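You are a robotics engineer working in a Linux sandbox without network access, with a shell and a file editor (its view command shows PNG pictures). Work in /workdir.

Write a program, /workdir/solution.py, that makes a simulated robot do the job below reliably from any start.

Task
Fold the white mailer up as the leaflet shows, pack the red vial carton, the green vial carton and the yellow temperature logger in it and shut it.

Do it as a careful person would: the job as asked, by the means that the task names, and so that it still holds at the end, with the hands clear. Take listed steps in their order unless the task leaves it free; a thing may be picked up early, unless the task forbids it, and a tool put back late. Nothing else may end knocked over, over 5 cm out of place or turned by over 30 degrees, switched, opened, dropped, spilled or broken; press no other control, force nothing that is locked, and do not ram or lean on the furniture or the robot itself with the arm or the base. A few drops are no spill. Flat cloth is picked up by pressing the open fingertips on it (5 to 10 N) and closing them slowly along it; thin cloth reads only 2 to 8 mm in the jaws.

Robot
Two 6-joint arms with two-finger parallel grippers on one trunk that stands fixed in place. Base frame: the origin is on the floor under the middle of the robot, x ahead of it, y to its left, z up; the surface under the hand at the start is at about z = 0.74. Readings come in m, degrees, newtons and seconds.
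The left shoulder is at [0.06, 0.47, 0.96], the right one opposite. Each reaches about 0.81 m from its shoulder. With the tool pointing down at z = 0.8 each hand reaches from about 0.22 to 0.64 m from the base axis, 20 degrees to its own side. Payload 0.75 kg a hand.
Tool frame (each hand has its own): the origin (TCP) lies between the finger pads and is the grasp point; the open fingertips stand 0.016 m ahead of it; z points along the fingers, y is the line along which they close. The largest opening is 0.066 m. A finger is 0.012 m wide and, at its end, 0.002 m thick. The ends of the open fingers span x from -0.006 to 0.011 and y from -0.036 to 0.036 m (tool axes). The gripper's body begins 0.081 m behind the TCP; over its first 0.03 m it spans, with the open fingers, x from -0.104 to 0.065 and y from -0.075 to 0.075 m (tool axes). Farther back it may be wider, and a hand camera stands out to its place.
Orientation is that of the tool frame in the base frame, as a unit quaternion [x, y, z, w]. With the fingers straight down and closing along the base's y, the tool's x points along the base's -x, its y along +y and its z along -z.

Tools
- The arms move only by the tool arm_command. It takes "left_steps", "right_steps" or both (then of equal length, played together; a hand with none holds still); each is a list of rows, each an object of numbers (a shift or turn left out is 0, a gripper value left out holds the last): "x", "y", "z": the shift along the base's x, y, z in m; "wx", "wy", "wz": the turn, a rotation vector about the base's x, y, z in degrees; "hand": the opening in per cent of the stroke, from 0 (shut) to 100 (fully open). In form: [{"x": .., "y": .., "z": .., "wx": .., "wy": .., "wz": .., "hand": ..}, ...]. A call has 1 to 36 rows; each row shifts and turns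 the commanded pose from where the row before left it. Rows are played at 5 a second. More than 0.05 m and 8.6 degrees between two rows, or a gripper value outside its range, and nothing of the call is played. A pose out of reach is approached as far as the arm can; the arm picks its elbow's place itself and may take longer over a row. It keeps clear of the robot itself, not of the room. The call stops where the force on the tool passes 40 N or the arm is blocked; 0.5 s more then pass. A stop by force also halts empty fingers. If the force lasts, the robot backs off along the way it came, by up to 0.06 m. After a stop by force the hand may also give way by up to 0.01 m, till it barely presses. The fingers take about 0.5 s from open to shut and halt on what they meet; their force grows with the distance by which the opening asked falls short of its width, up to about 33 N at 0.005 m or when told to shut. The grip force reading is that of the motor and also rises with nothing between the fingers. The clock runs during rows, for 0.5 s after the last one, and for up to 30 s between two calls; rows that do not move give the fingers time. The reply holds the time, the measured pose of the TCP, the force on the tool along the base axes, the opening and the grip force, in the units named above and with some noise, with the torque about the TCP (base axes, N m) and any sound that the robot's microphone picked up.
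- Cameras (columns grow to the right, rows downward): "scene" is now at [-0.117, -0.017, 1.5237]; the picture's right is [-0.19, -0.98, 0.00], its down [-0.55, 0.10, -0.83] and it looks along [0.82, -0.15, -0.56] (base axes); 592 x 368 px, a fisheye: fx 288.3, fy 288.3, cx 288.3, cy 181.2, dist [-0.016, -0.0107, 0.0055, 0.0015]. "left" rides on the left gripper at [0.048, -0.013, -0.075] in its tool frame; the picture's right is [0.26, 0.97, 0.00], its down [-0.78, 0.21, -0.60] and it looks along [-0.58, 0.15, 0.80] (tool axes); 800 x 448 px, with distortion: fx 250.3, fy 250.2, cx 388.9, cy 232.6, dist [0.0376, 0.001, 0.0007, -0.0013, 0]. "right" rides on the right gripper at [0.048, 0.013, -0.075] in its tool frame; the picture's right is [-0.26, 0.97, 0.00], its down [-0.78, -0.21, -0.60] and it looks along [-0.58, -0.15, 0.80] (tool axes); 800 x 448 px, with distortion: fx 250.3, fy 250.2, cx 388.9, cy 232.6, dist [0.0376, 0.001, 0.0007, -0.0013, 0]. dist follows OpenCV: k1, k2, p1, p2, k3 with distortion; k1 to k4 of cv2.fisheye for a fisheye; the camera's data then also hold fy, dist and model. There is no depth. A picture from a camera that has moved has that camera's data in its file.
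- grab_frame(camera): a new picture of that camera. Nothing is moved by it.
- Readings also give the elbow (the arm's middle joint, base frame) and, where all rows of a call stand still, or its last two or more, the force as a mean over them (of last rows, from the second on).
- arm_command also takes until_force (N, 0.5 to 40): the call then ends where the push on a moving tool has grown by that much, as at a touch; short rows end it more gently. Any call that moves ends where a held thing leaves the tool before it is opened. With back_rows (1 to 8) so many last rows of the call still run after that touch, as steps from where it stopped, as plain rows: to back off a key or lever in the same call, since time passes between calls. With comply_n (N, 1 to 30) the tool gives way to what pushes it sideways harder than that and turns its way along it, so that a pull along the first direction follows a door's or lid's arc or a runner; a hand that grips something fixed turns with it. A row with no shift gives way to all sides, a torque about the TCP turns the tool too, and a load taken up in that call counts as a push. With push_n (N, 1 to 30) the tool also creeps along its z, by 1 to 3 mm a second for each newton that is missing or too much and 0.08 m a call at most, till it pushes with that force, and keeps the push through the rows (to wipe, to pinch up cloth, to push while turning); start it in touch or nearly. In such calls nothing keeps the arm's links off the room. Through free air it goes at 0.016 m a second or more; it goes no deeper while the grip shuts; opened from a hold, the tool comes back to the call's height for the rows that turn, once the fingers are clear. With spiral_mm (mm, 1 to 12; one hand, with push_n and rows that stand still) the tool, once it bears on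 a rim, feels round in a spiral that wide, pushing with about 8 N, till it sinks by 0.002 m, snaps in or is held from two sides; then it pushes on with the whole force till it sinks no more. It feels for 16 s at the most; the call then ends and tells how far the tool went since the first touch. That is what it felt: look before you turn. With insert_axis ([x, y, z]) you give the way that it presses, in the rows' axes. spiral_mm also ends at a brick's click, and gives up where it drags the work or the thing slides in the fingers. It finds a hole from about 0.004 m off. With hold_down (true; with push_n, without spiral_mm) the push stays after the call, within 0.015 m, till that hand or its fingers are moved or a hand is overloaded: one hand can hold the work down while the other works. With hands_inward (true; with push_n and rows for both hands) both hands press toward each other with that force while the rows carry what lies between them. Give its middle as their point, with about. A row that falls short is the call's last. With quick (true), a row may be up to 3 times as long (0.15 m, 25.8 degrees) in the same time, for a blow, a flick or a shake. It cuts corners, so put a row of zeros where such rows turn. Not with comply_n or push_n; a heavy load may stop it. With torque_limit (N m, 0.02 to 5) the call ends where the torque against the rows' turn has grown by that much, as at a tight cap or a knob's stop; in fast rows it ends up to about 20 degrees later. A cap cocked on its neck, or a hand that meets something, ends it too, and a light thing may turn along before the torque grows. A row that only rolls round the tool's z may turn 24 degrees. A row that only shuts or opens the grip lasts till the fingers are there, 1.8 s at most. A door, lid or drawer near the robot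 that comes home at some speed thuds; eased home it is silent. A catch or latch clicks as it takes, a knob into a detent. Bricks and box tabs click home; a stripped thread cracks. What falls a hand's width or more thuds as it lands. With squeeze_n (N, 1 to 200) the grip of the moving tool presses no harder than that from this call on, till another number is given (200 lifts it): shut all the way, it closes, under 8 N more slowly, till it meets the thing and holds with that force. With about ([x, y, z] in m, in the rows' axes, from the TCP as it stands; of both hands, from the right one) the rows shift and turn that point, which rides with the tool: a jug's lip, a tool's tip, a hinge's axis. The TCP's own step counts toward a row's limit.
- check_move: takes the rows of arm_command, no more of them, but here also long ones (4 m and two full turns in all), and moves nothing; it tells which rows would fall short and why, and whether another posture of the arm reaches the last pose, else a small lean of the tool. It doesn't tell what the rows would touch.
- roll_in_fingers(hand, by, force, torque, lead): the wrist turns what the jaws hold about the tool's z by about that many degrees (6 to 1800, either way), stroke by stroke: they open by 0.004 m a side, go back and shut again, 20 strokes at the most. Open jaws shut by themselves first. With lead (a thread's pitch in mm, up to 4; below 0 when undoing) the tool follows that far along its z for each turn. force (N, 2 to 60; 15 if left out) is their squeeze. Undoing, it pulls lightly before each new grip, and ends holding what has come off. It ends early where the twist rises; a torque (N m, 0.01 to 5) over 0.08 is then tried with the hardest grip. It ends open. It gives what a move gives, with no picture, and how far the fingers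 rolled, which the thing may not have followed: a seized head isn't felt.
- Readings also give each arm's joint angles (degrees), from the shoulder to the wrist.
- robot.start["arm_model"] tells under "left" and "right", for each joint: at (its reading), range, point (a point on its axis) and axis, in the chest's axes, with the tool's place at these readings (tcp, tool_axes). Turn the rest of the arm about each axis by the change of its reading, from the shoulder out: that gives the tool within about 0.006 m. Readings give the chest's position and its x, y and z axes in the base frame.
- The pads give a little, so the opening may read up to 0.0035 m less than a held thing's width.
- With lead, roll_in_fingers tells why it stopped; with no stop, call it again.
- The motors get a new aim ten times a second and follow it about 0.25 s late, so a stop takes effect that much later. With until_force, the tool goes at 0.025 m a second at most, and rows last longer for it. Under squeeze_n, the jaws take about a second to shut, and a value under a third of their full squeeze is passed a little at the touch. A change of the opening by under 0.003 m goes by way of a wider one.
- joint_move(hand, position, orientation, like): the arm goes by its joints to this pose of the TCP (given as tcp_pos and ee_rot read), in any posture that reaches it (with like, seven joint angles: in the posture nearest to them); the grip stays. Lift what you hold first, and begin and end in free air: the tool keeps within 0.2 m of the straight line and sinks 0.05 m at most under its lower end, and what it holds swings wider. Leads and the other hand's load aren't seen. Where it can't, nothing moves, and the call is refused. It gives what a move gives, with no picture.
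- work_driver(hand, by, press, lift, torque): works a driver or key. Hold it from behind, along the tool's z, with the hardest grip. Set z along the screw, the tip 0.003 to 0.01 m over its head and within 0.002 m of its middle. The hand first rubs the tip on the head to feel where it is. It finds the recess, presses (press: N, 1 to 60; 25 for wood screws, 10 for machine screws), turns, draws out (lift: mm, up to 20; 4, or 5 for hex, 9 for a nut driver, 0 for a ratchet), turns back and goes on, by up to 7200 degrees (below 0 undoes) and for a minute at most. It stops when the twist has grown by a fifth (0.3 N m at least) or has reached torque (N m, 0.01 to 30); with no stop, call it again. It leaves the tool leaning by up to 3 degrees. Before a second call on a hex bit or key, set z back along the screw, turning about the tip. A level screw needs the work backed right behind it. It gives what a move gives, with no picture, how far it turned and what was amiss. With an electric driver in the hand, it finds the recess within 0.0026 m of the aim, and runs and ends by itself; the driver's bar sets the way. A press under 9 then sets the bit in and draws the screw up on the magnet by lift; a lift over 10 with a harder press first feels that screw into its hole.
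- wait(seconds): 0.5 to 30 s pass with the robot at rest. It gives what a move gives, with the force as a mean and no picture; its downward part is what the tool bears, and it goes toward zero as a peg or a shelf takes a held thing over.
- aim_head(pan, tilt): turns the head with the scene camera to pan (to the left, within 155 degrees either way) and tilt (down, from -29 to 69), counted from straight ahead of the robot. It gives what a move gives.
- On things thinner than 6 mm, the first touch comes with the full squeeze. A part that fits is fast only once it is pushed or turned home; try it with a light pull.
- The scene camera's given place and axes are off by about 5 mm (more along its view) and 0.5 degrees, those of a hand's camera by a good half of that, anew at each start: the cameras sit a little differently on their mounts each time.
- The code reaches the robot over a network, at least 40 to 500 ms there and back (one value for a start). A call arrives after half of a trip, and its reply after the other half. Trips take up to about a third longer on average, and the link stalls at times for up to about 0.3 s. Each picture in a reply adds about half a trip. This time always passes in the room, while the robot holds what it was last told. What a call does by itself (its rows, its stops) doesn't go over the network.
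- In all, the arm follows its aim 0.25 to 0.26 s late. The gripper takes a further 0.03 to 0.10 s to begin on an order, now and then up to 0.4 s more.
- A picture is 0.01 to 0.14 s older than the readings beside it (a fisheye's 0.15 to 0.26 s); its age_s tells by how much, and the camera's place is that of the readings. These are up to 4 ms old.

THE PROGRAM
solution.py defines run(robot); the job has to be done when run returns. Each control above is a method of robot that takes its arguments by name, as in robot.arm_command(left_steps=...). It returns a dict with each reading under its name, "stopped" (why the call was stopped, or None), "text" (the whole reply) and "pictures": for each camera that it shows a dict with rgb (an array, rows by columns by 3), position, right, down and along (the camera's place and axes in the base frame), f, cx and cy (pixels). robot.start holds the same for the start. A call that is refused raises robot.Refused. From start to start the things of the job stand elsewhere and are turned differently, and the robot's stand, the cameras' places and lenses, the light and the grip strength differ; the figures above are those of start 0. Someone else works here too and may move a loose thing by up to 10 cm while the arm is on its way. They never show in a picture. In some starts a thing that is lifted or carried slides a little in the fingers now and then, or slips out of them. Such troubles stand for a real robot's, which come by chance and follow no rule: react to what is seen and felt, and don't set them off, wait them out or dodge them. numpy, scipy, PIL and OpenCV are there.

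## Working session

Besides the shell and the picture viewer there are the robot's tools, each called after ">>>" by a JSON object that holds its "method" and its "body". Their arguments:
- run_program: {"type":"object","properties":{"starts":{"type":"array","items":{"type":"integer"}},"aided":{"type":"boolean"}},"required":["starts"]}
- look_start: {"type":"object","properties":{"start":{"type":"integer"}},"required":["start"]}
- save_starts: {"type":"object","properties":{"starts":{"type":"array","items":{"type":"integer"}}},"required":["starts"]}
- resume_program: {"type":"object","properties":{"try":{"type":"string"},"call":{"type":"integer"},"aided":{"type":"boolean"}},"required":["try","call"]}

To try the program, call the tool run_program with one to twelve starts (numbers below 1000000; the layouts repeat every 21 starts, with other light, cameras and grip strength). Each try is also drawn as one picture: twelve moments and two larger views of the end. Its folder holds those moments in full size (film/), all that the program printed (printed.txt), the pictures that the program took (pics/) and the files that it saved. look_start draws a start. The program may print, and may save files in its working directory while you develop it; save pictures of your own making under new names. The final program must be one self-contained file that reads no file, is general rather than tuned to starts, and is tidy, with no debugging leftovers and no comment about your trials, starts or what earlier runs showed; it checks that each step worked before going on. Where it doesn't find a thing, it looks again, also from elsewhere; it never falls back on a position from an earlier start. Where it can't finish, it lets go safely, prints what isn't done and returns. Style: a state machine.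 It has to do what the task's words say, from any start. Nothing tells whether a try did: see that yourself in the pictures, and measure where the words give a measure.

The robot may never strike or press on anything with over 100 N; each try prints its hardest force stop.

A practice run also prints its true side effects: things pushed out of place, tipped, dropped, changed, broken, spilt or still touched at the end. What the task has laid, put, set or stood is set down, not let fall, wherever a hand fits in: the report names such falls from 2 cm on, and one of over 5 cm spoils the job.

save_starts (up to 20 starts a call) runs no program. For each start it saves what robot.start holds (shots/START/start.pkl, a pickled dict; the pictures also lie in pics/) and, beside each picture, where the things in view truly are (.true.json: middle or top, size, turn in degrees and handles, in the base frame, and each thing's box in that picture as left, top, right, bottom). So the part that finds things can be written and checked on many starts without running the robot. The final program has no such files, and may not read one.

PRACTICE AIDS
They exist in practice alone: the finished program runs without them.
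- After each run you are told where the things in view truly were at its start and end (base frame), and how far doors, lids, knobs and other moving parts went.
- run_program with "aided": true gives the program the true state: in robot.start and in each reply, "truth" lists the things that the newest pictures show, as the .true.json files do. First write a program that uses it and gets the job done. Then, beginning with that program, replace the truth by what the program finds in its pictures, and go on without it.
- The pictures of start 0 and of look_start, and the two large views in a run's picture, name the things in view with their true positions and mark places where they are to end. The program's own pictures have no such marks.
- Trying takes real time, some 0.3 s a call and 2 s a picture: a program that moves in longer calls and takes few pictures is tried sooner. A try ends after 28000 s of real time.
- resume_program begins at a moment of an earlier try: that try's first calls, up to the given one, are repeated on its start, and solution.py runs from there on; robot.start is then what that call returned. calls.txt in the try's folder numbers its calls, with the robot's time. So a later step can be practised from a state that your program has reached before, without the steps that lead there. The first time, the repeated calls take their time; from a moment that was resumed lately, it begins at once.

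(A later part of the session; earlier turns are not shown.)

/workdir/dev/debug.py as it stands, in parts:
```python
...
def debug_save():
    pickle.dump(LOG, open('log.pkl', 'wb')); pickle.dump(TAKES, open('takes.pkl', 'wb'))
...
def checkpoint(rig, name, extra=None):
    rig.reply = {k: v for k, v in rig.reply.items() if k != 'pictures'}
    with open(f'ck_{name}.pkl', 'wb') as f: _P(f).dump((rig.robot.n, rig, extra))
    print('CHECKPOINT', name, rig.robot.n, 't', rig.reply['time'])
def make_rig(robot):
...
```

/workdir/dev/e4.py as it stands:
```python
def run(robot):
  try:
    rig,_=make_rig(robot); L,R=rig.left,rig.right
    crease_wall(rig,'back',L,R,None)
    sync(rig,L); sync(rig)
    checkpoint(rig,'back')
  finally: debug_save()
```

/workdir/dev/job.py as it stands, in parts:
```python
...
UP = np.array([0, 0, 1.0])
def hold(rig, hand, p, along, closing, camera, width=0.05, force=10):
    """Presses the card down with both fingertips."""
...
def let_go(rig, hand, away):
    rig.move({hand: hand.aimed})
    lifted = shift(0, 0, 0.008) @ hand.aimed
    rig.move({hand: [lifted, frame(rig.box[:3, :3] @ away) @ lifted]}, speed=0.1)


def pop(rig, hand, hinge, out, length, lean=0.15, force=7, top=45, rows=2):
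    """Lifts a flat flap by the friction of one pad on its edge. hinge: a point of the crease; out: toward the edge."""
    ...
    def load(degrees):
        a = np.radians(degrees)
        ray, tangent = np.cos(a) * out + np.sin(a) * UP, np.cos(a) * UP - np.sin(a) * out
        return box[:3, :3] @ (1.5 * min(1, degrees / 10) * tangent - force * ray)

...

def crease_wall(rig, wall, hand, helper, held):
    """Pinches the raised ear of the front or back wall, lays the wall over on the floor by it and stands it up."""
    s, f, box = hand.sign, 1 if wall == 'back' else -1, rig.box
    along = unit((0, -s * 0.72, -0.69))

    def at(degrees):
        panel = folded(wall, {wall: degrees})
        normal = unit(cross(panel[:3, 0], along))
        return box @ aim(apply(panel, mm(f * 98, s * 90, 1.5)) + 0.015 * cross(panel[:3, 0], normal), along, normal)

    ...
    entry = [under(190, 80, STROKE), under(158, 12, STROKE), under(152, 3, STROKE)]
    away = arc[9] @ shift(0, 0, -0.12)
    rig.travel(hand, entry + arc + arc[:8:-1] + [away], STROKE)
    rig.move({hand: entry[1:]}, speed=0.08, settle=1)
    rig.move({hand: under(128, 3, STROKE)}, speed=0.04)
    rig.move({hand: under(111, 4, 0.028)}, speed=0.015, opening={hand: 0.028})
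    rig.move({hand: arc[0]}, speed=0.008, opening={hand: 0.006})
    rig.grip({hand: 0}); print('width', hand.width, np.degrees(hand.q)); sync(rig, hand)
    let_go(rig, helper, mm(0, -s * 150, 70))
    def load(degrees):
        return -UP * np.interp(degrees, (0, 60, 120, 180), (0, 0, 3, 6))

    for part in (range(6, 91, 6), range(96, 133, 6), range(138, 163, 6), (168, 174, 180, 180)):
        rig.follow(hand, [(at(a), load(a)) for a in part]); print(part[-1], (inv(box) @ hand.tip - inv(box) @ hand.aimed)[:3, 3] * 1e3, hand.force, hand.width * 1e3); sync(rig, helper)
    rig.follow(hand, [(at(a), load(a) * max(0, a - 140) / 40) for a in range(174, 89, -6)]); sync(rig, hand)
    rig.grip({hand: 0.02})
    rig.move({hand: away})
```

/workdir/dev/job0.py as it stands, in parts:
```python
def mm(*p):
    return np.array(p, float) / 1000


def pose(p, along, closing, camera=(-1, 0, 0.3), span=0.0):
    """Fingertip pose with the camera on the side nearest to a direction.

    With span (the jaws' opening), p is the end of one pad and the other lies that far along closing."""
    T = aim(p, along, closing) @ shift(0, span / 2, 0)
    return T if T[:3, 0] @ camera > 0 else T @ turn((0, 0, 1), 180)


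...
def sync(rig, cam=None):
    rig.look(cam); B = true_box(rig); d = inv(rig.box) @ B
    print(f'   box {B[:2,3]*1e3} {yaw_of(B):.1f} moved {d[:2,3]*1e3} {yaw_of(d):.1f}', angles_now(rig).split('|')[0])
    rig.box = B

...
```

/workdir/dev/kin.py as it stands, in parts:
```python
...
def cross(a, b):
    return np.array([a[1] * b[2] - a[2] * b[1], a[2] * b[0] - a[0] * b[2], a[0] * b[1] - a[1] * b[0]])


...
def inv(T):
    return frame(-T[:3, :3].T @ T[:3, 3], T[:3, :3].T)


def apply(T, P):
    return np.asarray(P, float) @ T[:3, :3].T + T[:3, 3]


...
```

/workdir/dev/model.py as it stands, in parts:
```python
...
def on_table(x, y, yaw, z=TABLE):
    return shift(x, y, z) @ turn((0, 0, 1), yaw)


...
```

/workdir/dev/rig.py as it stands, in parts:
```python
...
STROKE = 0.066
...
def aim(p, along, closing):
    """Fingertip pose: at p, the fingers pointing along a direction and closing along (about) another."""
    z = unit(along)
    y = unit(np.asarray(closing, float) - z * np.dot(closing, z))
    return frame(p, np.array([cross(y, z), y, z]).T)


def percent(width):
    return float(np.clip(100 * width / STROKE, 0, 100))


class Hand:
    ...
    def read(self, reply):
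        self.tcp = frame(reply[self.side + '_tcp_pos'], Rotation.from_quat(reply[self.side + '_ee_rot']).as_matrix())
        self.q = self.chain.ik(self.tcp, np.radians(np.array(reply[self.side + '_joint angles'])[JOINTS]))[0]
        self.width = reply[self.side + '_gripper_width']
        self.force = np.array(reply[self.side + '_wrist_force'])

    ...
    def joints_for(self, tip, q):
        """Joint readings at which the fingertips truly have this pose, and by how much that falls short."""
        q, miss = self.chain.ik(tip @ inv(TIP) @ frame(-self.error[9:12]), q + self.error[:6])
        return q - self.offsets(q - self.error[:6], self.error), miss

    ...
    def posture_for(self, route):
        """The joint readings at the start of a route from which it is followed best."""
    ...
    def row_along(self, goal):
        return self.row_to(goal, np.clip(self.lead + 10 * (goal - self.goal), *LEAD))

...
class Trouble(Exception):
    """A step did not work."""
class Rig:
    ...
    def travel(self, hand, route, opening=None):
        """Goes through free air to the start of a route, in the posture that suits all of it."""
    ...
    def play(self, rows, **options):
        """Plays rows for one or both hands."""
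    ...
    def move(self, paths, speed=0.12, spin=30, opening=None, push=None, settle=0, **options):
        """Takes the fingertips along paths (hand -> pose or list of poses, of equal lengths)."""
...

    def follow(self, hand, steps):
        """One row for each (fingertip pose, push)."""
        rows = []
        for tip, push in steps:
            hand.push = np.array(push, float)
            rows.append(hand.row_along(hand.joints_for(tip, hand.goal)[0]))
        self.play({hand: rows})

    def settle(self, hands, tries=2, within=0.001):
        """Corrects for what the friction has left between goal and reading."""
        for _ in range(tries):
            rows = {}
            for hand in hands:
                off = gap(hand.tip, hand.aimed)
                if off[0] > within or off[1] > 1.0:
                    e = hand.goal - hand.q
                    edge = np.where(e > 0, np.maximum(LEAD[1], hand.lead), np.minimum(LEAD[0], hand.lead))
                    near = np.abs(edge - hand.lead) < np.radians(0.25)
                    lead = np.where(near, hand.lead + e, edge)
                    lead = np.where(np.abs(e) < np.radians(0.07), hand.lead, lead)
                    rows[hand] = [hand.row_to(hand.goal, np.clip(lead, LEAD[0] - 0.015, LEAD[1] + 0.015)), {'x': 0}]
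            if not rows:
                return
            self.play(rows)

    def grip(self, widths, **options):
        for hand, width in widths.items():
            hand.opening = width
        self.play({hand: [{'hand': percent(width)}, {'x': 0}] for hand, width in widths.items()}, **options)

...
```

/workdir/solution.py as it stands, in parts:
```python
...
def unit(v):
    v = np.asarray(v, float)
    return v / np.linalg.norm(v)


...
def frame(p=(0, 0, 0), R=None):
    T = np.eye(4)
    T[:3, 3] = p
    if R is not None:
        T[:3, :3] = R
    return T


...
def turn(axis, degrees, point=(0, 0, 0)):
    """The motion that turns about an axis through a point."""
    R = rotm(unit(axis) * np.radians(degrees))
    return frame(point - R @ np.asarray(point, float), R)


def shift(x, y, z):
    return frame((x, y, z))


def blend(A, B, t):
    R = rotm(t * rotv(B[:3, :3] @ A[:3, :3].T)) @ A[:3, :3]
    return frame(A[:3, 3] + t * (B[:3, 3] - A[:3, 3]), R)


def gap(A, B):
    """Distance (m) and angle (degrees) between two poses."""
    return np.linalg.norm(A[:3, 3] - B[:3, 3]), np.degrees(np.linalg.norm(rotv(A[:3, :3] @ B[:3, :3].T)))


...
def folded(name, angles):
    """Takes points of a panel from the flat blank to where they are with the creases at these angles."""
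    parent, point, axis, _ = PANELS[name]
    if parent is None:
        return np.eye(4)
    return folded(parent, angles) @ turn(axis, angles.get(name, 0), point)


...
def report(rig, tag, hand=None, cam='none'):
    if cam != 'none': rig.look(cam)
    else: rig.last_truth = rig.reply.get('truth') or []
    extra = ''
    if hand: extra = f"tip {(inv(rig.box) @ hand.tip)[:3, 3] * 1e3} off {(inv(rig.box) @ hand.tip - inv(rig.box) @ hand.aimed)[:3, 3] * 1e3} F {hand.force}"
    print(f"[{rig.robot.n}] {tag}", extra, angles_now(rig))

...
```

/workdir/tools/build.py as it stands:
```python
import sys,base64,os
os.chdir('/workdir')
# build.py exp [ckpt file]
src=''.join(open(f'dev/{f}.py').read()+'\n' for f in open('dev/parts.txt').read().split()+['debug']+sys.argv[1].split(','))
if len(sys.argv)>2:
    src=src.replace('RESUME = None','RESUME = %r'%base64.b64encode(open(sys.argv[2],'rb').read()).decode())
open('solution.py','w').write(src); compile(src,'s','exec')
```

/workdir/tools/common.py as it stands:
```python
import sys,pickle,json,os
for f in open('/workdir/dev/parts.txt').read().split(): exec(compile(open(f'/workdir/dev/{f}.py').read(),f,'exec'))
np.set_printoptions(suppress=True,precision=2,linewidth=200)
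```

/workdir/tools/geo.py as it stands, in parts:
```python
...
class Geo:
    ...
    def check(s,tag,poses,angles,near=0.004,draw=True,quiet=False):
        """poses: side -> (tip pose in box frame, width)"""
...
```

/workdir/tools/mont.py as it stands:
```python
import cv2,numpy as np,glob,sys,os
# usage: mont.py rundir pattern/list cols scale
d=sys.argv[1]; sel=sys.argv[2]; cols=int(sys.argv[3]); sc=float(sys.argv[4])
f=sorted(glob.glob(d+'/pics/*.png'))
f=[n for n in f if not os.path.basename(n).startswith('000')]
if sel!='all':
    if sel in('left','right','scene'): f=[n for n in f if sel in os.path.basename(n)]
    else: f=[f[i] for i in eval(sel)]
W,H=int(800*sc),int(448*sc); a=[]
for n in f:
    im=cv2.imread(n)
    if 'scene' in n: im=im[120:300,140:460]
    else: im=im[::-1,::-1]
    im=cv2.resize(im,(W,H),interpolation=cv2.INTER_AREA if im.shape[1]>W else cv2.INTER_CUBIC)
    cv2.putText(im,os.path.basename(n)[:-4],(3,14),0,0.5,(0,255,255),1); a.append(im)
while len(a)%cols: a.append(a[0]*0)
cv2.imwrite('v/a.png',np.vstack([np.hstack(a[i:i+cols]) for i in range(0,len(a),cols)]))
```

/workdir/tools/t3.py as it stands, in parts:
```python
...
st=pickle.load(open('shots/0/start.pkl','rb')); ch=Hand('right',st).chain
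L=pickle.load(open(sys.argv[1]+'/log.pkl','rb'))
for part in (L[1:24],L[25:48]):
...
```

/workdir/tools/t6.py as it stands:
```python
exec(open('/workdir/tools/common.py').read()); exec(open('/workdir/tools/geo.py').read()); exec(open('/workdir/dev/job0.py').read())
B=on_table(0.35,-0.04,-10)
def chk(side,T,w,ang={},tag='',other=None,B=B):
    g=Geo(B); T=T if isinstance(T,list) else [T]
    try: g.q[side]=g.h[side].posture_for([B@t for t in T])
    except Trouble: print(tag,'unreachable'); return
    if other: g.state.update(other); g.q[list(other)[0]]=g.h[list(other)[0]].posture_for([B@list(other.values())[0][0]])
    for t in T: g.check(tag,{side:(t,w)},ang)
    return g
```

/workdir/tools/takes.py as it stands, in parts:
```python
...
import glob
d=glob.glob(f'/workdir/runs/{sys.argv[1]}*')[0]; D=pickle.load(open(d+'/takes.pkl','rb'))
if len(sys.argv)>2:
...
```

```bash
cd /workdir && cat > tools/t7.py <<'E'
exec(open('/workdir/tools/t6.py').read())
B=on_table(0.345,-0.037,-13)
for along,cl,cam in(((-0.3,0.55,-0.78),(1,0,0),(0,0,-1)),((-0.3,0.55,-0.78),(1,0,0),(0,0,1))):
  T=pose(mm(-32,-128,3),along,cl,camera=cam)
  for a in(0,140,160,175):
    chk('right',[T],0.02,{'back':a,'left back ear':-40},tag=f'{along} {a}',B=B)
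E
python3 tools/t7.py
```

```text
(-0.3, 0.55, -0.78) 0 R q[  36   30  126 -101  -37   62] TABLE -3 [right outer:f-0 -32]
(-0.3, 0.55, -0.78) 140 R q[  36   30  126 -101  -37   62] TABLE -3 [right outer:f-0 -32]
(-0.3, 0.55, -0.78) 160 R q[  36   30  126 -101  -37   62] TABLE -3 [right outer:f-0 -32] [right wing:f+1 2]
(-0.3, 0.55, -0.78) 175 R q[  36   30  126 -101  -37   62] TABLE -3 [right outer:f-0 -32] [right wing:f+0 -1]
(-0.3, 0.55, -0.78) 0 R q[ 35  31 127  80  37  59] bodyz 18 TABLE -3 [right outer:f+0 -32]
(-0.3, 0.55, -0.78) 140 R q[ 35  31 127  80  37  59] bodyz 18 TABLE -3 [right outer:f+0 -32]
(-0.3, 0.55, -0.78) 160 R q[ 35  31 127  80  37  59] bodyz 18 TABLE -3 [right outer:f+0 -32]
(-0.3, 0.55, -0.78) 175 R q[ 35  31 127  80  37  59] bodyz 18 TABLE -3 [right outer:f+0 -32] [right wing:f-0 -1]
```

```bash
cd /workdir && python3 - <<'E'
s=open('/workdir/dev/job.py').read()
s=s.replace("    let_go(rig, helper, mm(0, -s * 150, 70))\n","    let_go(rig, helper, mm(0, -s * 40, 60))\n    hold(rig, helper, *held)\n")
open('/workdir/dev/job.py','w').write(s)
open('/workdir/dev/e4.py','w').write('''def run(robot):
  try:
    rig,_=make_rig(robot); L,R=rig.left,rig.right
    al=(-0.3,0.55,-0.78)
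    crease_wall(rig,'back',L,R,((-32,-126),al,cross(al,UP),UP,0.02))
    let_go(rig,R,mm(0,-60,110)); sync(rig,L); sync(rig)
    checkpoint(rig,'back')
  finally: debug_save()
''')
E
python3 tools/build.py job0,job,e4 runs/027_start0/ck_ear.pkl
```

```text
(no output)
```

>>> {"method": "resume_program", "body": {"try": "027_start0", "call": 42, "aided": true}}

```text
start 0: the program ran to its end; ended at 104 s after 32 calls; force stops 0; side effects: none; picture: runs/033_start0/film.png
truly, at the start (base frame, m): white mailer middle [0.323, -0.028, 0.741], turned -106.0 degrees; red vial carton middle [0.319, 0.277, 0.756], turned -115.0 degrees; white mailer inside top [0.327, -0.029, 0.743], turned -106.0 degrees; green vial carton middle [0.436, 0.258, 0.756], turned -93.0 degrees; yellow temperature logger middle [0.35, -0.436, 0.749], turned -130.0 degrees; white mailer left wall top middle [0.367, 0.126, 0.741], turned to 0.0 degrees (shut 90.0, open 0.0); white mailer left outer wall middle [0.358, 0.092, 0.741], turned to -0.0 degrees (shut 90.0, open 0.0); white mailer left front ear middle [0.274, 0.105, 0.741], turned to -0.0 degrees (shut 90.0, open 0.0); white mailer left inner wall middle [0.377, 0.159, 0.741], turned to 0.0 degrees (shut 90.0, open 0.0); white mailer right back ear middle [0.372, -0.16, 0.741], turned to 0.0 degrees (shut 90.0, open 0.0); white mailer right outer wall middle [0.288, -0.148, 0.741], turned to -0.0 degrees (shut 90.0, open 0.0); white mailer right wall top middle [0.278, -0.181, 0.741], turned to 0.0 degrees (shut 90.0, open 0.0); white mailer left back ear middle [0.435, 0.058, 0.741], turned to 0.0 degrees (shut 90.0, open 0.0); white mailer right inner wall middle [0.269, -0.214, 0.741], turned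 to 0.0 degrees (shut 90.0, open 0.0); white mailer back wall middle [0.405, -0.051, 0.741], turned to -0.0 degrees (shut 90.0, open 0.0); white mailer front wall middle [0.241, -0.004, 0.741], turned to 0.0 degrees (shut 90.0, open 0.0)
truly, at the end (base frame, m): white mailer middle [0.344, -0.035, 0.742], turned -102.0 degrees; red vial carton middle [0.319, 0.277, 0.756], turned -115.0 degrees; white mailer inside top [0.348, -0.035, 0.743], turned -102.0 degrees; green vial carton middle [0.436, 0.258, 0.756], turned -93.0 degrees; yellow temperature logger middle [0.35, -0.436, 0.749], turned -130.0 degrees; white mailer left lid wing middle [0.438, 0.053, 0.855], turned to 0.1 degrees (shut 90.0, open 0.0); white mailer right lid wing middle [0.39, -0.151, 0.856], turned to 14.4 degrees (shut 90.0, open 0.0); white mailer right inner wall middle [0.304, -0.225, 0.742], turned to -0.0 degrees (shut 90.0, open 0.0); white mailer left back ear middle [0.429, 0.063, 0.77], turned to -9.8 degrees (shut 90.0, open 0.0); white mailer right wall top middle [0.311, -0.191, 0.742], turned to 1.0 degrees (shut 90.0, open 0.0); white mailer left inner wall middle [0.384, 0.155, 0.742], turned to -0.0 degrees (shut 90.0, open 0.0); white mailer left wall top middle [0.377, 0.122, 0.742], turned to -0.0 degrees (shut 90.0, open 0.0); white mailer right outer wall middle [0.318, -0.157, 0.742], turned to -0.0 degrees (shut 90.0, open 0.0); white mailer right back ear middle [0.383, -0.159, 0.77], turned to -11.2 degrees (shut 90.0, open 0.0); white mailer left outer wall middle [0.37, 0.088, 0.742], turned to 0.0 degrees (shut 90.0, open 0.0); white mailer right front ear middle [0.238, -0.129, 0.742], turned to 1.3 degrees (shut 90.0, open 0.0)
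truly, parts that move: white mailer left wall top turns from 90 (shut) to 0 (open) degrees: 0 at the start, 0 to 0 on the way, -0 at the end; white mailer left outer wall turns from 90 (shut) to 0 (open) degrees: -0 at the start, -0.1 to -0 on the way, 0 at the end; white mailer left front ear turns from 90 (shut) to 0 (open) degrees: -0 at the start, -0 to -0 on the way, -0 at the end; white mailer left inner wall turns from 90 (shut) to 0 (open) degrees: 0 at the start, 0 to 0 on the way, -0 at the end; white mailer right back ear turns from 90 (shut) to 0 (open) degrees: 0 at the start, -25 to 1.4 on the way, -11.2 at the end; white mailer right outer wall turns from 90 (shut) to 0 (open) degrees: -0 at the start, -0.1 to 2.2 on the way, -0 at the end; white mailer right wall top turns from 90 (shut) to 0 (open) degrees: 0 at the start, 0 to 1 on the way, 1 at the end; white mailer left back ear turns from 90 (shut) to 0 (open) degrees: 0 at the start, -36.1 to 42.1 on the way, -9.8 at the end
width 0.0016 [  32.1   55.9   70.8 -121.5  -51.2  160.8]
   box [345.9 -37.1] -13.1 moved [-0.   0.1] -0.0 left back ear=41 
90 [-0.4  2.9 -7.8] [12.2 -5.2 -5.4] 1.6
   box [344.  -35.7] -12.2 moved [-2.1  0.9] 0.9 right wall top=1 right front ear=1 right back ear=1 back wall=88 
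132 [ 4.8  4.8 -3.7] [15.7 -8.8 -1.8] 3.1
   box [341.7 -34.1] -11.1 moved [-2.6  1. ] 1.1 left back ear=-29 right wall top=1 right front ear=1 right back ear=1 right lid wing=-15 
162 [10.4  4.7  6.3] [ 6.2  3.4 21.6] 5.5
   box [341.6 -33.9] -11.0 moved [-0.2  0.3] 0.0 left back ear=-35 right wall top=1 right front ear=1 right back ear=-10 right lid wing=-9 
180 [13.2  4.7 16.9] [ 1.6  6.2 29.2] 7.9
   box [341.7 -33.9] -11.1 moved [0.1 0. ] -0.0 left back ear=-36 right wall top=1 right lid wing=-9 right front ear=1 right back ear=-25 
   box [343.4 -35. ] -11.8 moved [ 1.8 -0.8] -0.7 left back ear=-2 right outer wall=2 right wall top=1 right front ear=2 right back ear=-11 back wall=90 
   box [344.  -34.7] -11.9 moved [0.6 0.4] -0.1 right lid wing=14 left back ear=-10 right wall top=1 right back ear=-11 right front ear=1 
   box [344.  -34.7] -11.9 moved [0. 0.] 0.0 right lid wing=14 left back ear=-10 right wall top=1 right back ear=-11 right front ear=1 
CHECKPOINT back 74 t 103.6
```

```bash
cd /workdir && cat > tools/ang.py <<'E'
exec(open('/workdir/tools/common.py').read())
import glob
d=glob.glob(f'/workdir/runs/{sys.argv[1]}*')[0]; D=pickle.load(open(d+'/log.pkl','rb'))
for r in D:
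    T={t['name'].replace('white mailer ',''):t for t in r['truth'] or []}
    B=r['box']
    print(r['cam'],r['time'],' | '.join(f"{n} {t['now']:.0f} {np.round(apply(inv(B),t['centre'])*1e3).astype(int)}" for n,t in T.items() if 'now' in t and any(k in n for k in sys.argv[2].split(','))))
E
python3 tools/ang.py 033 'back,lid,tuck'; python3 tools/mont.py runs/033_start0 "[1,2,3,4,5,7]" 2 0.75
```

```text
left 74.6 left back ear 41 [ 84 108  17] | back wall -0 [85  0  1] | left lid wing 0 [170 105   2] | right back ear 0 [  84 -114    2] | lid 0 [170   0   1] | right lid wing 0 [ 169 -105    2]
right 87.3 left back ear 0 [ 50 115  34] | left lid wing 0 [ 54 106 119] | right back ear 1 [  54 -113   31] | back wall 88 [53  1 34]
right 89.5 left back ear -29 [ 41 113  33] | right back ear 1 [  35 -112   26] | left lid wing 0 [-11 106 100] | right lid wing -15 [  -1 -103  103]
right 91.3 left back ear -35 [ 38 109  30] | right back ear -10 [  33 -113   23] | right lid wing -9 [ -36 -105   74] | left lid wing 0 [-39 106  71]
right 92.9 left back ear -36 [ 36 109  29] | right lid wing -9 [ -42 -105   65] | right back ear -25 [  33 -112   26] | left lid wing 0 [-45 105  62]
left 96.7 left back ear -2 [ 58 111  39] | left lid wing 0 [ 57 100 125] | right back ear -11 [  60 -116   31] | back wall 90 [56 -2 37]
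left 103.6 left lid wing 0 [ 75 105 115] | right lid wing 14 [  69 -104  116] | left back ear -10 [ 64 113  30] | right back ear -11 [  64 -113   30]
scene 103.6 left lid wing 0 [ 74 105 115] | right lid wing 14 [  69 -104  116] | left back ear -10 [ 63 113  30] | right back ear -11 [  64 -114   30]
```

View /workdir/v/a.png

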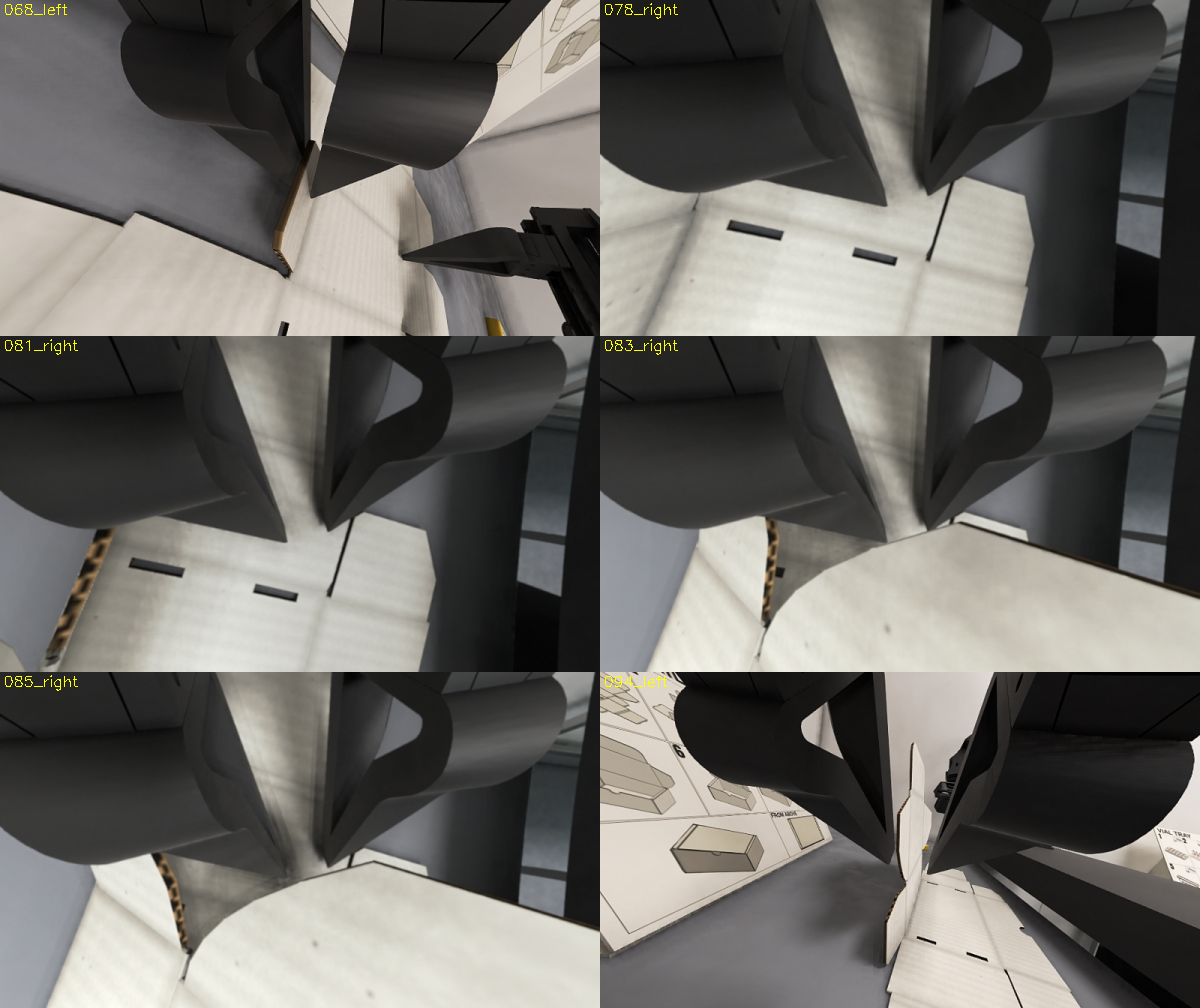

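```bash
cd /workdir
python3 - <<'E'
s=open('/workdir/dev/rig.py').read()
i=s.index("    def follow(self, hand, steps):"); j=s.index("    def settle(self")
s=s[:i]+'''    def follow(self, hand, steps):
        """One row for each (fingertip pose, push)."""
        rows = []
        for tip, push in steps:
            hand.push = np.array(push, float)
            rows.append(hand.row_along(hand.joints_for(tip, hand.goal)[0]))
        self.play({hand: rows})

    def stroke(self, hand, keys, speed=0.04, spin=30):
        """Takes one hand through (fingertip pose, opening, push) keys, all three changing together."""
        rows, last, told = [], (hand.aimed, hand.opening, hand.push), hand.opening
        for key in keys:
            d, angle = gap(last[0], key[0])
            count = max(1, round(5 * max((d + abs(key[1] - last[1]) / 2) / speed, angle / spin)))
            for t in np.arange(1, count + 1) / count:
                q, miss = hand.joints_for(blend(last[0], key[0], t), hand.goal)
                if miss > 0.003:
                    raise Trouble(f'the {hand.side} hand cannot reach {np.round(key[0][:3, 3], 3)}')
                hand.push = (1 - t) * np.array(last[2], float) + t * np.array(key[2], float)
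                rows.append(hand.row_along(q))
                width = (1 - t) * last[1] + t * key[1]
                if abs(width - told) > 0.0032 or (width == 0 < told):
                    rows[-1]['hand'], told = percent(width), width
            last = key
        hand.opening = told
        self.play({hand: rows})

'''+s[j:]
open('/workdir/dev/rig.py','w').write(s)
s=open('/workdir/dev/job.py').read()
i=s.index("def crease_wall")
s=s[:i]+'''def hold_level(rig, hand, p, along, width=0.04, force=10, camera=UP):
    hold(rig, hand, p, along, cross(along, UP), camera, width, force)


def crease_wall(rig, wall, hand, helper):
    """Pinches the raised ear of the front or back wall, lays the wall over on the floor by it and stands it up."""
    s, f, box = hand.sign, 1 if wall == 'back' else -1, rig.box
    along, u = unit((0, -s * 0.72, -0.69)), f * 103

    def at(degrees):
        panel = folded(wall, {wall: degrees})
        normal = unit(cross(panel[:3, 0], along))
        return box @ aim(apply(panel, mm(u, s * 90, 1.5)) + 0.009 * cross(panel[:3, 0], normal), along, f * normal)

    def under(v, z, width):
        return box @ frame(mm(u, s * v, z) + width / 2 * unit((0, -s * 0.69, 0.72)), (inv(box) @ at(0))[:3, :3])

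    arc = [at(a) for a in range(0, 181, 10)]
    entry = [under(190, 80, STROKE), under(158, 12, STROKE), under(152, 3, STROKE)]
    away = arc[9] @ shift(0, 0, -0.12)
    rig.travel(hand, entry + arc + arc[:8:-1] + [away], STROKE)
    rig.move({hand: entry[1:]}, speed=0.08, settle=1)
    rig.move({hand: under(128, 3, STROKE)}, speed=0.04)
    rig.move({hand: under(107, 3, 0.028)}, speed=0.015, opening={hand: 0.028})
    rig.move({hand: arc[0]}, speed=0.008, opening={hand: 0.006})
    rig.grip({hand: 0}); report(rig, f'pinched {hand.width} {np.degrees(hand.q)}', hand, hand)
    let_go(rig, helper, mm(0, -s * 60, 40))
    hold_level(rig, helper, (0, -s * 180), (-0.3, s * 0.55, -0.78))

    def load(degrees):
        return -UP * np.interp(degrees, (0, 60, 120, 170), (0, 0, 4, 14))

    for part in (range(6, 133, 6), range(138, 157, 6), (162, 168, 168)):
        rig.follow(hand, [(at(a), load(a)) for a in part]); report(rig, f'{part[-1]} w {hand.width}', hand, None)
    rig.follow(hand, [(at(a), load(a) * max(0, a - 130) / 40) for a in range(162, 89, -6)])
    rig.grip({hand: 0.03})
    rig.move({hand: away})


def pop_ear(rig, wall, hand, helper):
    s, f = hand.sign, 1 if wall == 'back' else -1
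    hold(rig, helper, (f * 80, -s * 35), (0, s * 0.3, -1), (1, 0, 0), UP, width=0.03)
    pop(rig, hand, mm(f * 80, s * 90, 1.5), (0, s, 0), 0.049)


def ear_keys(box, wall, s, angle):
    """Keys for folding an ear: the outer finger stays outside the wall while the inner one goes round the crease."""
    f = 1 if wall == 'back' else -1
    panel = box @ folded(wall, {wall: angle})

    def key(v, inner, outer, h=20):
        p = mm(f * (54 + h), s * v, 1.5 + (inner + outer) / 2)
        return panel @ pose(p, (-f * 0.73, -s * 0.68, 0), UP, camera=(f, 0, 0)), (inner - outer) / 1000, (0, 0, 0)

    return [key(190, -22, -22, 90), key(125, -22, -22), key(120, 14, -12), key(106, 36, -12), key(86, 42, -12),
            key(66, 34, -12), key(56, 18, -8), key(56, 0, 0), key(56, 0, 0), key(58, 50, -14), key(140, 50, -14, 110)]


def fold_ear(rig, wall, hand, angle):
    keys = ear_keys(rig.box, wall, hand.sign, angle)
    rig.travel(hand, [key[0] for key in keys], 0)
    rig.stroke(hand, keys[1:2], speed=0.08)
    rig.stroke(hand, keys[2:6]); report(rig, 'swept', hand, hand)
    rig.stroke(hand, keys[6:9]); report(rig, f'flat {hand.width}', hand, hand)
    rig.stroke(hand, keys[9:], speed=0.07); report(rig, 'off', hand, hand)
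'''
open('/workdir/dev/job.py','w').write(s)
E
grep -n "pop(\|hold(" runs/027_start0/solution.py | tail -5
cat > tools/t6.py <<'E'
exec(open('/workdir/tools/common.py').read()); exec(open('/workdir/tools/geo.py').read()); exec(open('/workdir/dev/job0.py').read()); exec(open('/workdir/dev/job.py').read())
B=on_table(0.35,-0.04,-10)
def chk(side,T,w,ang={},tag='',other=None,B=B,near=0.004):
    g=Geo(B); T=T if isinstance(T,list) else [T]; w=w if isinstance(w,list) else [w]*len(T); ang=ang if isinstance(ang,list) else [ang]*len(T)
    try: g.q[side]=g.h[side].posture_for([B@t for t in T])
    except Trouble: print(tag,'unreachable'); return
    if other: g.state.update(other); g.q[list(other)[0]]=g.h[list(other)[0]].posture_for([B@list(other.values())[0][0]])
    for t,x,a in zip(T,w,ang): g.check(tag,{side:(t,x)},a,near=near)
    return g
E
cat > tools/t7.py <<'E'
exec(open('/workdir/tools/t6.py').read())
B=on_table(0.345,-0.035,-12)
A={'back':80}
chk('right',pose(mm(-80,-35,3),(0,.3,-1),(1,0,0),UP),0.03,A,'hold',B=B)
chk('right',pose(mm(-80,-35,3),(-.25,.3,-1),cross((-.25,.3,-1),UP),UP),0.03,A,'hold',B=B)
chk('right',pose(mm(-80,-35,3),(0,0,-1),(0,1,0),(-1,0,0)),0.03,A,'hold',B=B)
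s=1;f=-1;along, u = unit((0, -s * 0.72, -0.69)), f * 103
def at(degrees):
    panel = folded('front', {'front': degrees})
    normal = unit(cross(panel[:3, 0], along))
    return aim(apply(panel, mm(u, s * 90, 1.5)) + 0.009 * cross(panel[:3, 0], normal), along, f * normal)
print(at(0)[:3,0])
a=[0,45,90,135,170]
chk('left',[at(x) for x in a],0.003,[dict(A,front=x) for x in a],'roll',B=B)
chk('left',[at(x)@turn((0,0,1),180) for x in a],0.003,[dict(A,front=x) for x in a],'roll2',B=B)
for cam in((-1,0,0),(1,0,0)):
  chk('left',pose(mm(-80,139,0),(0,-.15,-1),(0,-1,1),camera=cam,span=STROKE),0.066,A,'pop',B=B)
E
python3 tools/t7.py
```

```text
855:def hold(rig, hand, p, along, closing, camera, width=0.05, force=10):
870:def pop(rig, hand, hinge, out, length, lean=0.15, force=7, top=45, rows=2):
918:    hold(rig, helper, (-40, -s * 35), (0, 0, -1), (0, 1, 0), (1, 0, 0))
949:    hold(rig,R,(80,-35),(0.0,0.3,-1),(1,0,0),UP)
950:    pop(rig,L,mm(84,90,0.6),(0,1,0),0.049); sync(rig,L)
hold R q[ 62  32 109  11  23 154] deck 171 [front:f-0 -22]
hold R q[ 55  36 104  34  35  91] [front:f-0 -30]
hold R q[64 39 91  0 49 76] [front:f-0 -31]
[1. 0. 0.]
roll L q[ 45  34 123 -80 -38 -59] bodyz 19 deck 172 [left front ear:f-0 2]
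roll L q[ 44  30 121 -91 -38 -11] [left front ear:f-0 -10]
roll L q[  41   31  114 -100  -40   52] [left front ear:f-0 -14]
roll L q[  39   36  107 -104  -42  109] [left front ear:f+0 -10]
roll L q[  38   41  102 -104  -42  136] [left front ear:f+0 2]
roll2 L q[ 45  35 122  98  38 -57] bodyz 19 [left front ear:f+0 2]
roll2 L q[ 43  30 120  88  38 -11] [left front ear:f+0 -10]
roll2 L q[ 40  31 115  81  40  50] [left front ear:f-0 -14]
roll2 L q[ 39  36 108  77  41 107] [left front ear:f-0 -10]
roll2 L q[ 38  41 104  77  42 135] [left front ear:f-0 2]
pop L q[ 56  34 102  10  39  36] [left front ear:f+0 -0]
pop L q[  57   34  103   10   38 -143] deck 178 [left front ear:f-0 -0]
```

```bash
cd /workdir && python3 - <<'E'
s=open('/workdir/dev/job.py').read()
s=s.replace("along, f * normal)","along, normal)")
s=s.replace("hold(rig, helper, (f * 80, -s * 35), (0, s * 0.3, -1), (1, 0, 0), UP, width=0.03)","hold_level(rig, helper, (f * 82, -s * 35), (-0.2, s * 0.3, -1), width=0.03)")
s=s.replace("mm(f * 80, s * 90, 1.5), (0, s, 0), 0.049)","mm(f * 84, s * 90, 0.6), (0, s, 0), 0.049)")
open('/workdir/dev/job.py','w').write(s)
E
cat > tools/t7.py <<'E'
exec(open('/workdir/tools/t6.py').read())
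B=on_table(0.38,-0.035,0)
for side,s,o in(('left',1,'right'),):
 for wall in('front','back'):
  A={'back':80,'front':80}
  K=ear_keys(np.eye(4),wall,s,80); e=[0,0,35,70,100,130,155,178,178,90,90]
  al=(0.0,s*.7,-1)
  H=pose(mm(-8,-s*5,3),al,cross(al,UP),UP)
  chk(o,H,0.04,A,'hold',B=B)
  chk(side,[k[0] for k in K],[k[1] for k in K],[dict(A,**{f'{side} {wall} ear':x}) for x in e],wall,other={o:(H,0.04)},B=B)
E
python3 tools/t7.py
```

```text
hold R q[44 41 99 62 28 81] [floor:f+0 -42] [front:rail -3] [back:rail -3] [lid:rail -24] [right front ear:rail -1] [right back ear:rail -1] [right wing:rail -12]
front L q[ 39  11 140 105  28  27]
front L q[ 47  30 128 127  28  11] bodyz 17
front L q[ 45  31 124 118  27  18] [left front ear:f-0 -18]
front L q[ 45  32 120 114  25  24] [left front ear:f-0 -11]
front L q[ 47  34 116 111  23  28] [left front ear:f-0 -7]
front L q[ 50  35 113 111  22  31] [left front ear:f-0 -7]
front L q[ 51  36 112 112  21  31] [left front ear:f-0 -11]
front L q[ 52  36 113 114  21  29] [front:f-0 -31] [left front ear:f+0 -24]
front L q[ 52  36 113 114  21  29] [front:f-0 -31] [left front ear:f+0 -24]
front L q[ 50  36 110 107  21  35] [left front ear:f-1 1]
front L q[ 42  14 127  85  25  52]
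hold R q[44 41 99 62 28 81] [floor:f+0 -42] [front:rail -3] [back:rail -3] [lid:rail -24] [right front ear:rail -1] [right back ear:rail -1] [right wing:rail -12]
back L q[21 38 90 54 58 82]
back L q[28 49 84 60 50 81] bodyz 17
back L q[30 46 90 62 47 79] [left back ear:f+0 -18] [left wing:cam 1]
back L q[32 45 90 63 46 79] [left back ear:f+0 -11] [left wing:cam -13]
back L q[35 46 88 63 45 82] [left back ear:f+0 -7] [left wing:cam -26]
back L q[36 48 83 61 45 86] [lid:cam 1] [left back ear:f+0 -6] [left wing:cam -23]
back L q[37 50 80 60 46 88] [lid:cam -9] [left back ear:f+0 -11] [left wing:cam -25]
back L q[37 51 78 59 46 89] [back:f-0 -31] [lid:cam -9] [left back ear:f+0 -24] [left wing:cam -25]
back L q[37 51 78 59 46 89] [back:f-0 -31] [lid:cam -9] [left back ear:f+0 -24] [left wing:cam -25]
back L q[38 48 83 62 45 87] [lid:cam -7] [left back ear:f+1 1] [left wing:cam -24]
back L q[28 33 93 55 54 88]
```

```bash
cd /workdir && python3 - <<'E'
s=open('/workdir/dev/job.py').read()
i=s.index("    def key(v, inner, outer, h=20):"); j=s.index("def fold_ear")
s=s[:i]+'''    def key(v, inner, outer, h=42):
        p = mm(f * (54 + h), s * v, 1.5 + (inner + outer) / 2)
        return panel @ pose(p, (-f * 0.39, -s * 0.92, 0), UP, camera=(-f, 0, 0)), (inner - outer) / 1000, (0, 0, 0)

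    return [key(200, -20, -20, 110), key(160, -20, -20, 50), key(122, -20, -20), key(120, 12, -12), key(106, 33, -12),
            key(86, 37, -12), key(68, 28, -12), key(66, 16, -8), key(66, 0, 0), key(66, 0, 0), key(70, 45, -14),
            key(150, 45, -14, 90)]


def fold_ear(rig, wall, hand, angle):
    keys = ear_keys(rig.box, wall, hand.sign, angle)
    rig.travel(hand, [key[0] for key in keys], 0)
    rig.stroke(hand, keys[1:3], speed=0.08)
    rig.stroke(hand, keys[3:7]); report(rig, 'swept', hand, hand)
    rig.stroke(hand, keys[7:10]); report(rig, f'flat {hand.width}', hand, hand)
    rig.stroke(hand, keys[10:], speed=0.07); report(rig, 'off', hand, hand)


def slide(rig, goal, v):
    """Presses both hands on the side flaps and slides the mailer to a goal."""
    both = list(rig.hands.values())

    def at(hand, box, z):
        return pose(apply(box, mm(0, hand.sign * v, z)), (-0.1, -0.3 * hand.sign, -1), (0, 1, 0))

    for hand in both:
        rig.travel(hand, [at(hand, rig.box, 80), at(hand, rig.box, 3), at(hand, goal, 3)], 0)
    rig.move({h: at(h, rig.box, 5) for h in both}, speed=0.07, settle=1)
    rig.move({h: at(h, rig.box, 4) for h in both}, speed=0.003, push={h: -4 * UP for h in both})
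    push = {h: 3 * unit((at(h, goal, 0) - at(h, rig.box, 0))[:3, 3] + 1e-6) - 4 * UP for h in both}
    rig.move({h: at(h, goal, 4) for h in both}, speed=0.04, push=push)
    rig.move({h: shift(0, 0, 0.003) @ h.tip for h in both})
    rig.move({h: at(h, goal, 80) for h in both}, speed=0.1)
    rig.box = goal
'''
open('/workdir/dev/job.py','w').write(s)
E
cat > tools/t7.py <<'E'
exec(open('/workdir/tools/t6.py').read())
B=on_table(0.39,-0.02,0)
for side,s,o in(('left',1,'right'),('right',-1,'left')):
 for wall in('front','back'):
  A={'back':82,'front':82}
  K=ear_keys(np.eye(4),wall,s,82); e=[0,0,0,35,70,100,130,155,178,178,90,90]
  H=pose(mm(-8,-s*18,3),(0,0,-1),(0,1,0),(1,0,0))
  chk(o,H,0.055,A,'hold',B=B)
  sel=[0,2,4,6,8,10,11]
  chk(side,[K[i][0] for i in sel],[K[i][1] for i in sel],[dict(A,**{f'{side} {wall} ear':e[i]}) for i in sel],wall,other={o:(H,0.055)},B=B)
E
python3 tools/t7.py
```

```text
hold R q[  54   52   66    0   62 -126] [floor:f-0 -51]
front L q[ 22  20 143 -72 -61   9]
front L q[ 36  38 130 -56 -60   2] bodyz 14
front L q[ 35  39 123 -60 -57   8] bodyz 18 [left front ear:f+0 -6]
front L q[ 40  40 118 -56 -54  10] bodyz 18 [left front ear:f+0 -13] HANDS 33
front L q[ 41  40 119 -54 -54   9] bodyz 17 [front:f+0 -23] [left front ear:f+0 -21] HANDS 39
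front L q[ 39  40 117 -57 -54  11] bodyz 19 [left front ear:f+0 -4] HANDS 34
front L q[ 28  28 131 -69 -57  13]
hold R q[  54   52   66    0   62 -126] [floor:f-0 -51]
back L q[  12   39   98 -100  -68   55]
back L q[ 22  51  91 -90 -61  51] bodyz 18
back L q[ 26  48  97 -86 -59  47] [left back ear:f-0 -6]
back L q[ 30  50  92 -84 -56  50] [left back ear:f-0 -13] HANDS 39
back L q[ 29  51  89 -85 -56  52] [back:f+0 -23] [lid:f-1 0] [left back ear:f-0 -21] [left wing:f-2 -8]
back L q[ 30  49  94 -83 -56  49] [left back ear:f-0 -4] HANDS 34
back L q[ 20  39 103 -92 -62  50]
hold L q[  56   59   51    0   70 -124] [floor:f+0 -51]
front R q[ 13  19 145 -80 -64   8]
front R q[ 29  37 135 -61 -63  -1] bodyz 14
front R q[ 29  38 128 -64 -60   6] bodyz 18 [right front ear:f-0 -6]
front R q[ 35  39 124 -59 -57   8] bodyz 18 [right front ear:f-0 -13] HANDS 33
front R q[ 36  39 125 -58 -58   6] bodyz 17 [front:f+0 -23] [right front ear:f-0 -21] HANDS 39
front R q[ 34  39 123 -61 -57   9] bodyz 19 [right front ear:f-0 -4] HANDS 34
front R q[ 21  26 134 -75 -61  11]
hold L q[  56   59   51    0   70 -124] [floor:f+0 -51]
back R q[   7   39   99 -103  -71   54]
back R q[ 17  49  95 -93 -64  48] bodyz 18
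back R q[ 21  46 101 -89 -62  44] [right back ear:f+0 -6]
back R q[ 25  48  97 -86 -59  47] [right back ear:f+0 -13] HANDS 38
back R q[ 25  49  95 -87 -59  49] [back:f+0 -23] [lid:f-1 0] [right back ear:f+0 -21] [right wing:f-2 -8]
back R q[ 25  47  99 -85 -59  46] [right back ear:f+0 -4] HANDS 34
back R q[ 15  38 106 -95 -65  48]
```

```bash
cd /workdir && cat > dev/e4.py <<'E'
def run(robot):
  try:
    rig,_=make_rig(robot); L,R=rig.left,rig.right
    pop_ear(rig,'front',L,R); sync(rig,L)
    crease_wall(rig,'front',L,R)
    let_go(rig,R,mm(0,-40,90)); sync(rig,L); sync(rig)
    checkpoint(rig,'front')
    slide(rig,on_table(0.39,-0.04,0),140); sync(rig)
    checkpoint(rig,'slid')
  finally: debug_save()
E
python3 tools/build.py job0,job,e4 runs/033_start0/ck_back.pkl
```

```text
(no output)
```

>>> {"method": "resume_program", "body": {"try": "033_start0", "call": 74, "aided": true}}

```text
start 0: the program crashed; ended at 135 s after 21 calls; force stops 1, the hardest at 42 N; side effects: mailer front is still touched; picture: runs/034_start0/film.png
truly, at the start (base frame, m): white mailer middle [0.323, -0.028, 0.741], turned -106.0 degrees; red vial carton middle [0.319, 0.277, 0.756], turned -115.0 degrees; white mailer inside top [0.327, -0.029, 0.743], turned -106.0 degrees; green vial carton middle [0.436, 0.258, 0.756], turned -93.0 degrees; yellow temperature logger middle [0.35, -0.436, 0.749], turned -130.0 degrees; white mailer left wall top middle [0.367, 0.126, 0.741], turned to 0.0 degrees (shut 90.0, open 0.0); white mailer left outer wall middle [0.358, 0.092, 0.741], turned to -0.0 degrees (shut 90.0, open 0.0); white mailer left front ear middle [0.274, 0.105, 0.741], turned to -0.0 degrees (shut 90.0, open 0.0); white mailer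 left inner wall middle [0.377, 0.159, 0.741], turned to 0.0 degrees (shut 90.0, open 0.0); white mailer right back ear middle [0.372, -0.16, 0.741], turned to 0.0 degrees (shut 90.0, open 0.0); white mailer right outer wall middle [0.288, -0.148, 0.741], turned to -0.0 degrees (shut 90.0, open 0.0); white mailer right wall top middle [0.278, -0.181, 0.741], turned to 0.0 degrees (shut 90.0, open 0.0); white mailer left back ear middle [0.435, 0.058, 0.741], turned to 0.0 degrees (shut 90.0, open 0.0); white mailer right inner wall middle [0.269, -0.214, 0.741], turned to 0.0 degrees (shut 90.0, open 0.0); white mailer back wall middle [0.405, -0.051, 0.741], turned to -0.0 degrees (shut 90.0, open 0.0); white mailer front wall middle [0.241, -0.004, 0.741], turned to 0.0 degrees (shut 90.0, open 0.0)
truly, at the end (base frame, m): white mailer middle [0.343, -0.037, 0.741], turned -102.0 degrees; red vial carton middle [0.319, 0.277, 0.756], turned -115.0 degrees; white mailer inside top [0.347, -0.038, 0.743], turned -102.0 degrees; green vial carton middle [0.436, 0.258, 0.756], turned -93.0 degrees; yellow temperature logger middle [0.35, -0.436, 0.749], turned -130.0 degrees; white mailer front wall middle [0.26, -0.02, 0.741], turned to 0.0 degrees (shut 90.0, open 0.0); white mailer left front ear middle [0.284, 0.091, 0.745], turned to 7.7 degrees (shut 90.0, open 0.0); white mailer right front ear middle [0.238, -0.131, 0.742], turned to 1.2 degrees (shut 90.0, open 0.0); white mailer left outer wall middle [0.369, 0.085, 0.742], turned to 0.0 degrees (shut 90.0, open 0.0); white mailer left wall top middle [0.376, 0.119, 0.742], turned to -0.0 degrees (shut 90.0, open 0.0); white mailer right outer wall middle [0.318, -0.16, 0.742], turned to 0.1 degrees (shut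 90.0, open 0.0); white mailer left inner wall middle [0.383, 0.153, 0.742], turned to -0.0 degrees (shut 90.0, open 0.0); white mailer back wall middle [0.402, -0.05, 0.773], turned to 78.6 degrees (shut 90.0, open 0.0); white mailer right wall top middle [0.311, -0.194, 0.742], turned to 1.0 degrees (shut 90.0, open 0.0); white mailer left back ear middle [0.429, 0.061, 0.77], turned to -9.8 degrees (shut 90.0, open 0.0); white mailer right inner wall middle [0.304, -0.227, 0.742], turned to -0.0 degrees (shut 90.0, open 0.0)
truly, parts that move: white mailer left wall top turns from 90 (shut) to 0 (open) degrees: 0 at the start, 0 to 0 on the way, -0 at the end; white mailer left outer wall turns from 90 (shut) to 0 (open) degrees: -0 at the start, -0.1 to 0.1 on the way, 0 at the end; white mailer left front ear turns from 90 (shut) to 0 (open) degrees: -0 at the start, -0 to 26.9 on the way, 7.7 at the end; white mailer left inner wall turns from 90 (shut) to 0 (open) degrees: 0 at the start, 0 to 0 on the way, -0 at the end; white mailer right back ear turns from 90 (shut) to 0 (open) degrees: 0 at the start, -25 to 1.4 on the way, -11.1 at the end; white mailer right outer wall turns from 90 (shut) to 0 (open) degrees: -0 at the start, -0.1 to 2.2 on the way, 0.1 at the end; white mailer right wall top turns from 90 (shut) to 0 (open) degrees: 0 at the start, 0 to 1 on the way, 1 at the end; white mailer left back ear turns from 90 (shut) to 0 (open) degrees: 0 at the start, -36.1 to 42.1 on the way, -9.8 at the end
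top [-85.4 127.1  22.5] [-5.  20.7  4. ]
   box [343.4 -37.6] -11.8 moved [ 0.  -2.9] 0.1 right front ear=1 left front ear=8 back wall=79 right wall top=1 right back ear=-11 
<95> stopped in row 3 (left hand): the force on the tool passed its limit at 42 N (the readings are from after the stop); the commanded pose is now the measured one
Traceback (most recent call last):
  File "solution.py", line 1004, in run
    crease_wall(rig,'front',L,R)
    ~~~~~~~~~~~^^^^^^^^^^^^^^^^^
  File "solution.py", line 937, in crease_wall
    rig.move({hand: under(128, 3, STROKE)}, speed=0.04)
    ~~~~~~~~^^^^^^^^^^^^^^^^^^^^^^^^^^^^^^^^^^^^^^^^^^^
  File "solution.py", line 583, in move
    self.play(rows, **options)
    ~~~~~~~~~^^^^^^^^^^^^^^^^^
  File "solution.py", line 551, in play
    raise Trouble(f'the arm was stopped ({why})')
<run_path>.Trouble: the arm was stopped (stopped in row 3 (left hand): the force on the tool passed its limit at 42 N (the readings are from after the stop); the commanded pose is now the measured one)
```

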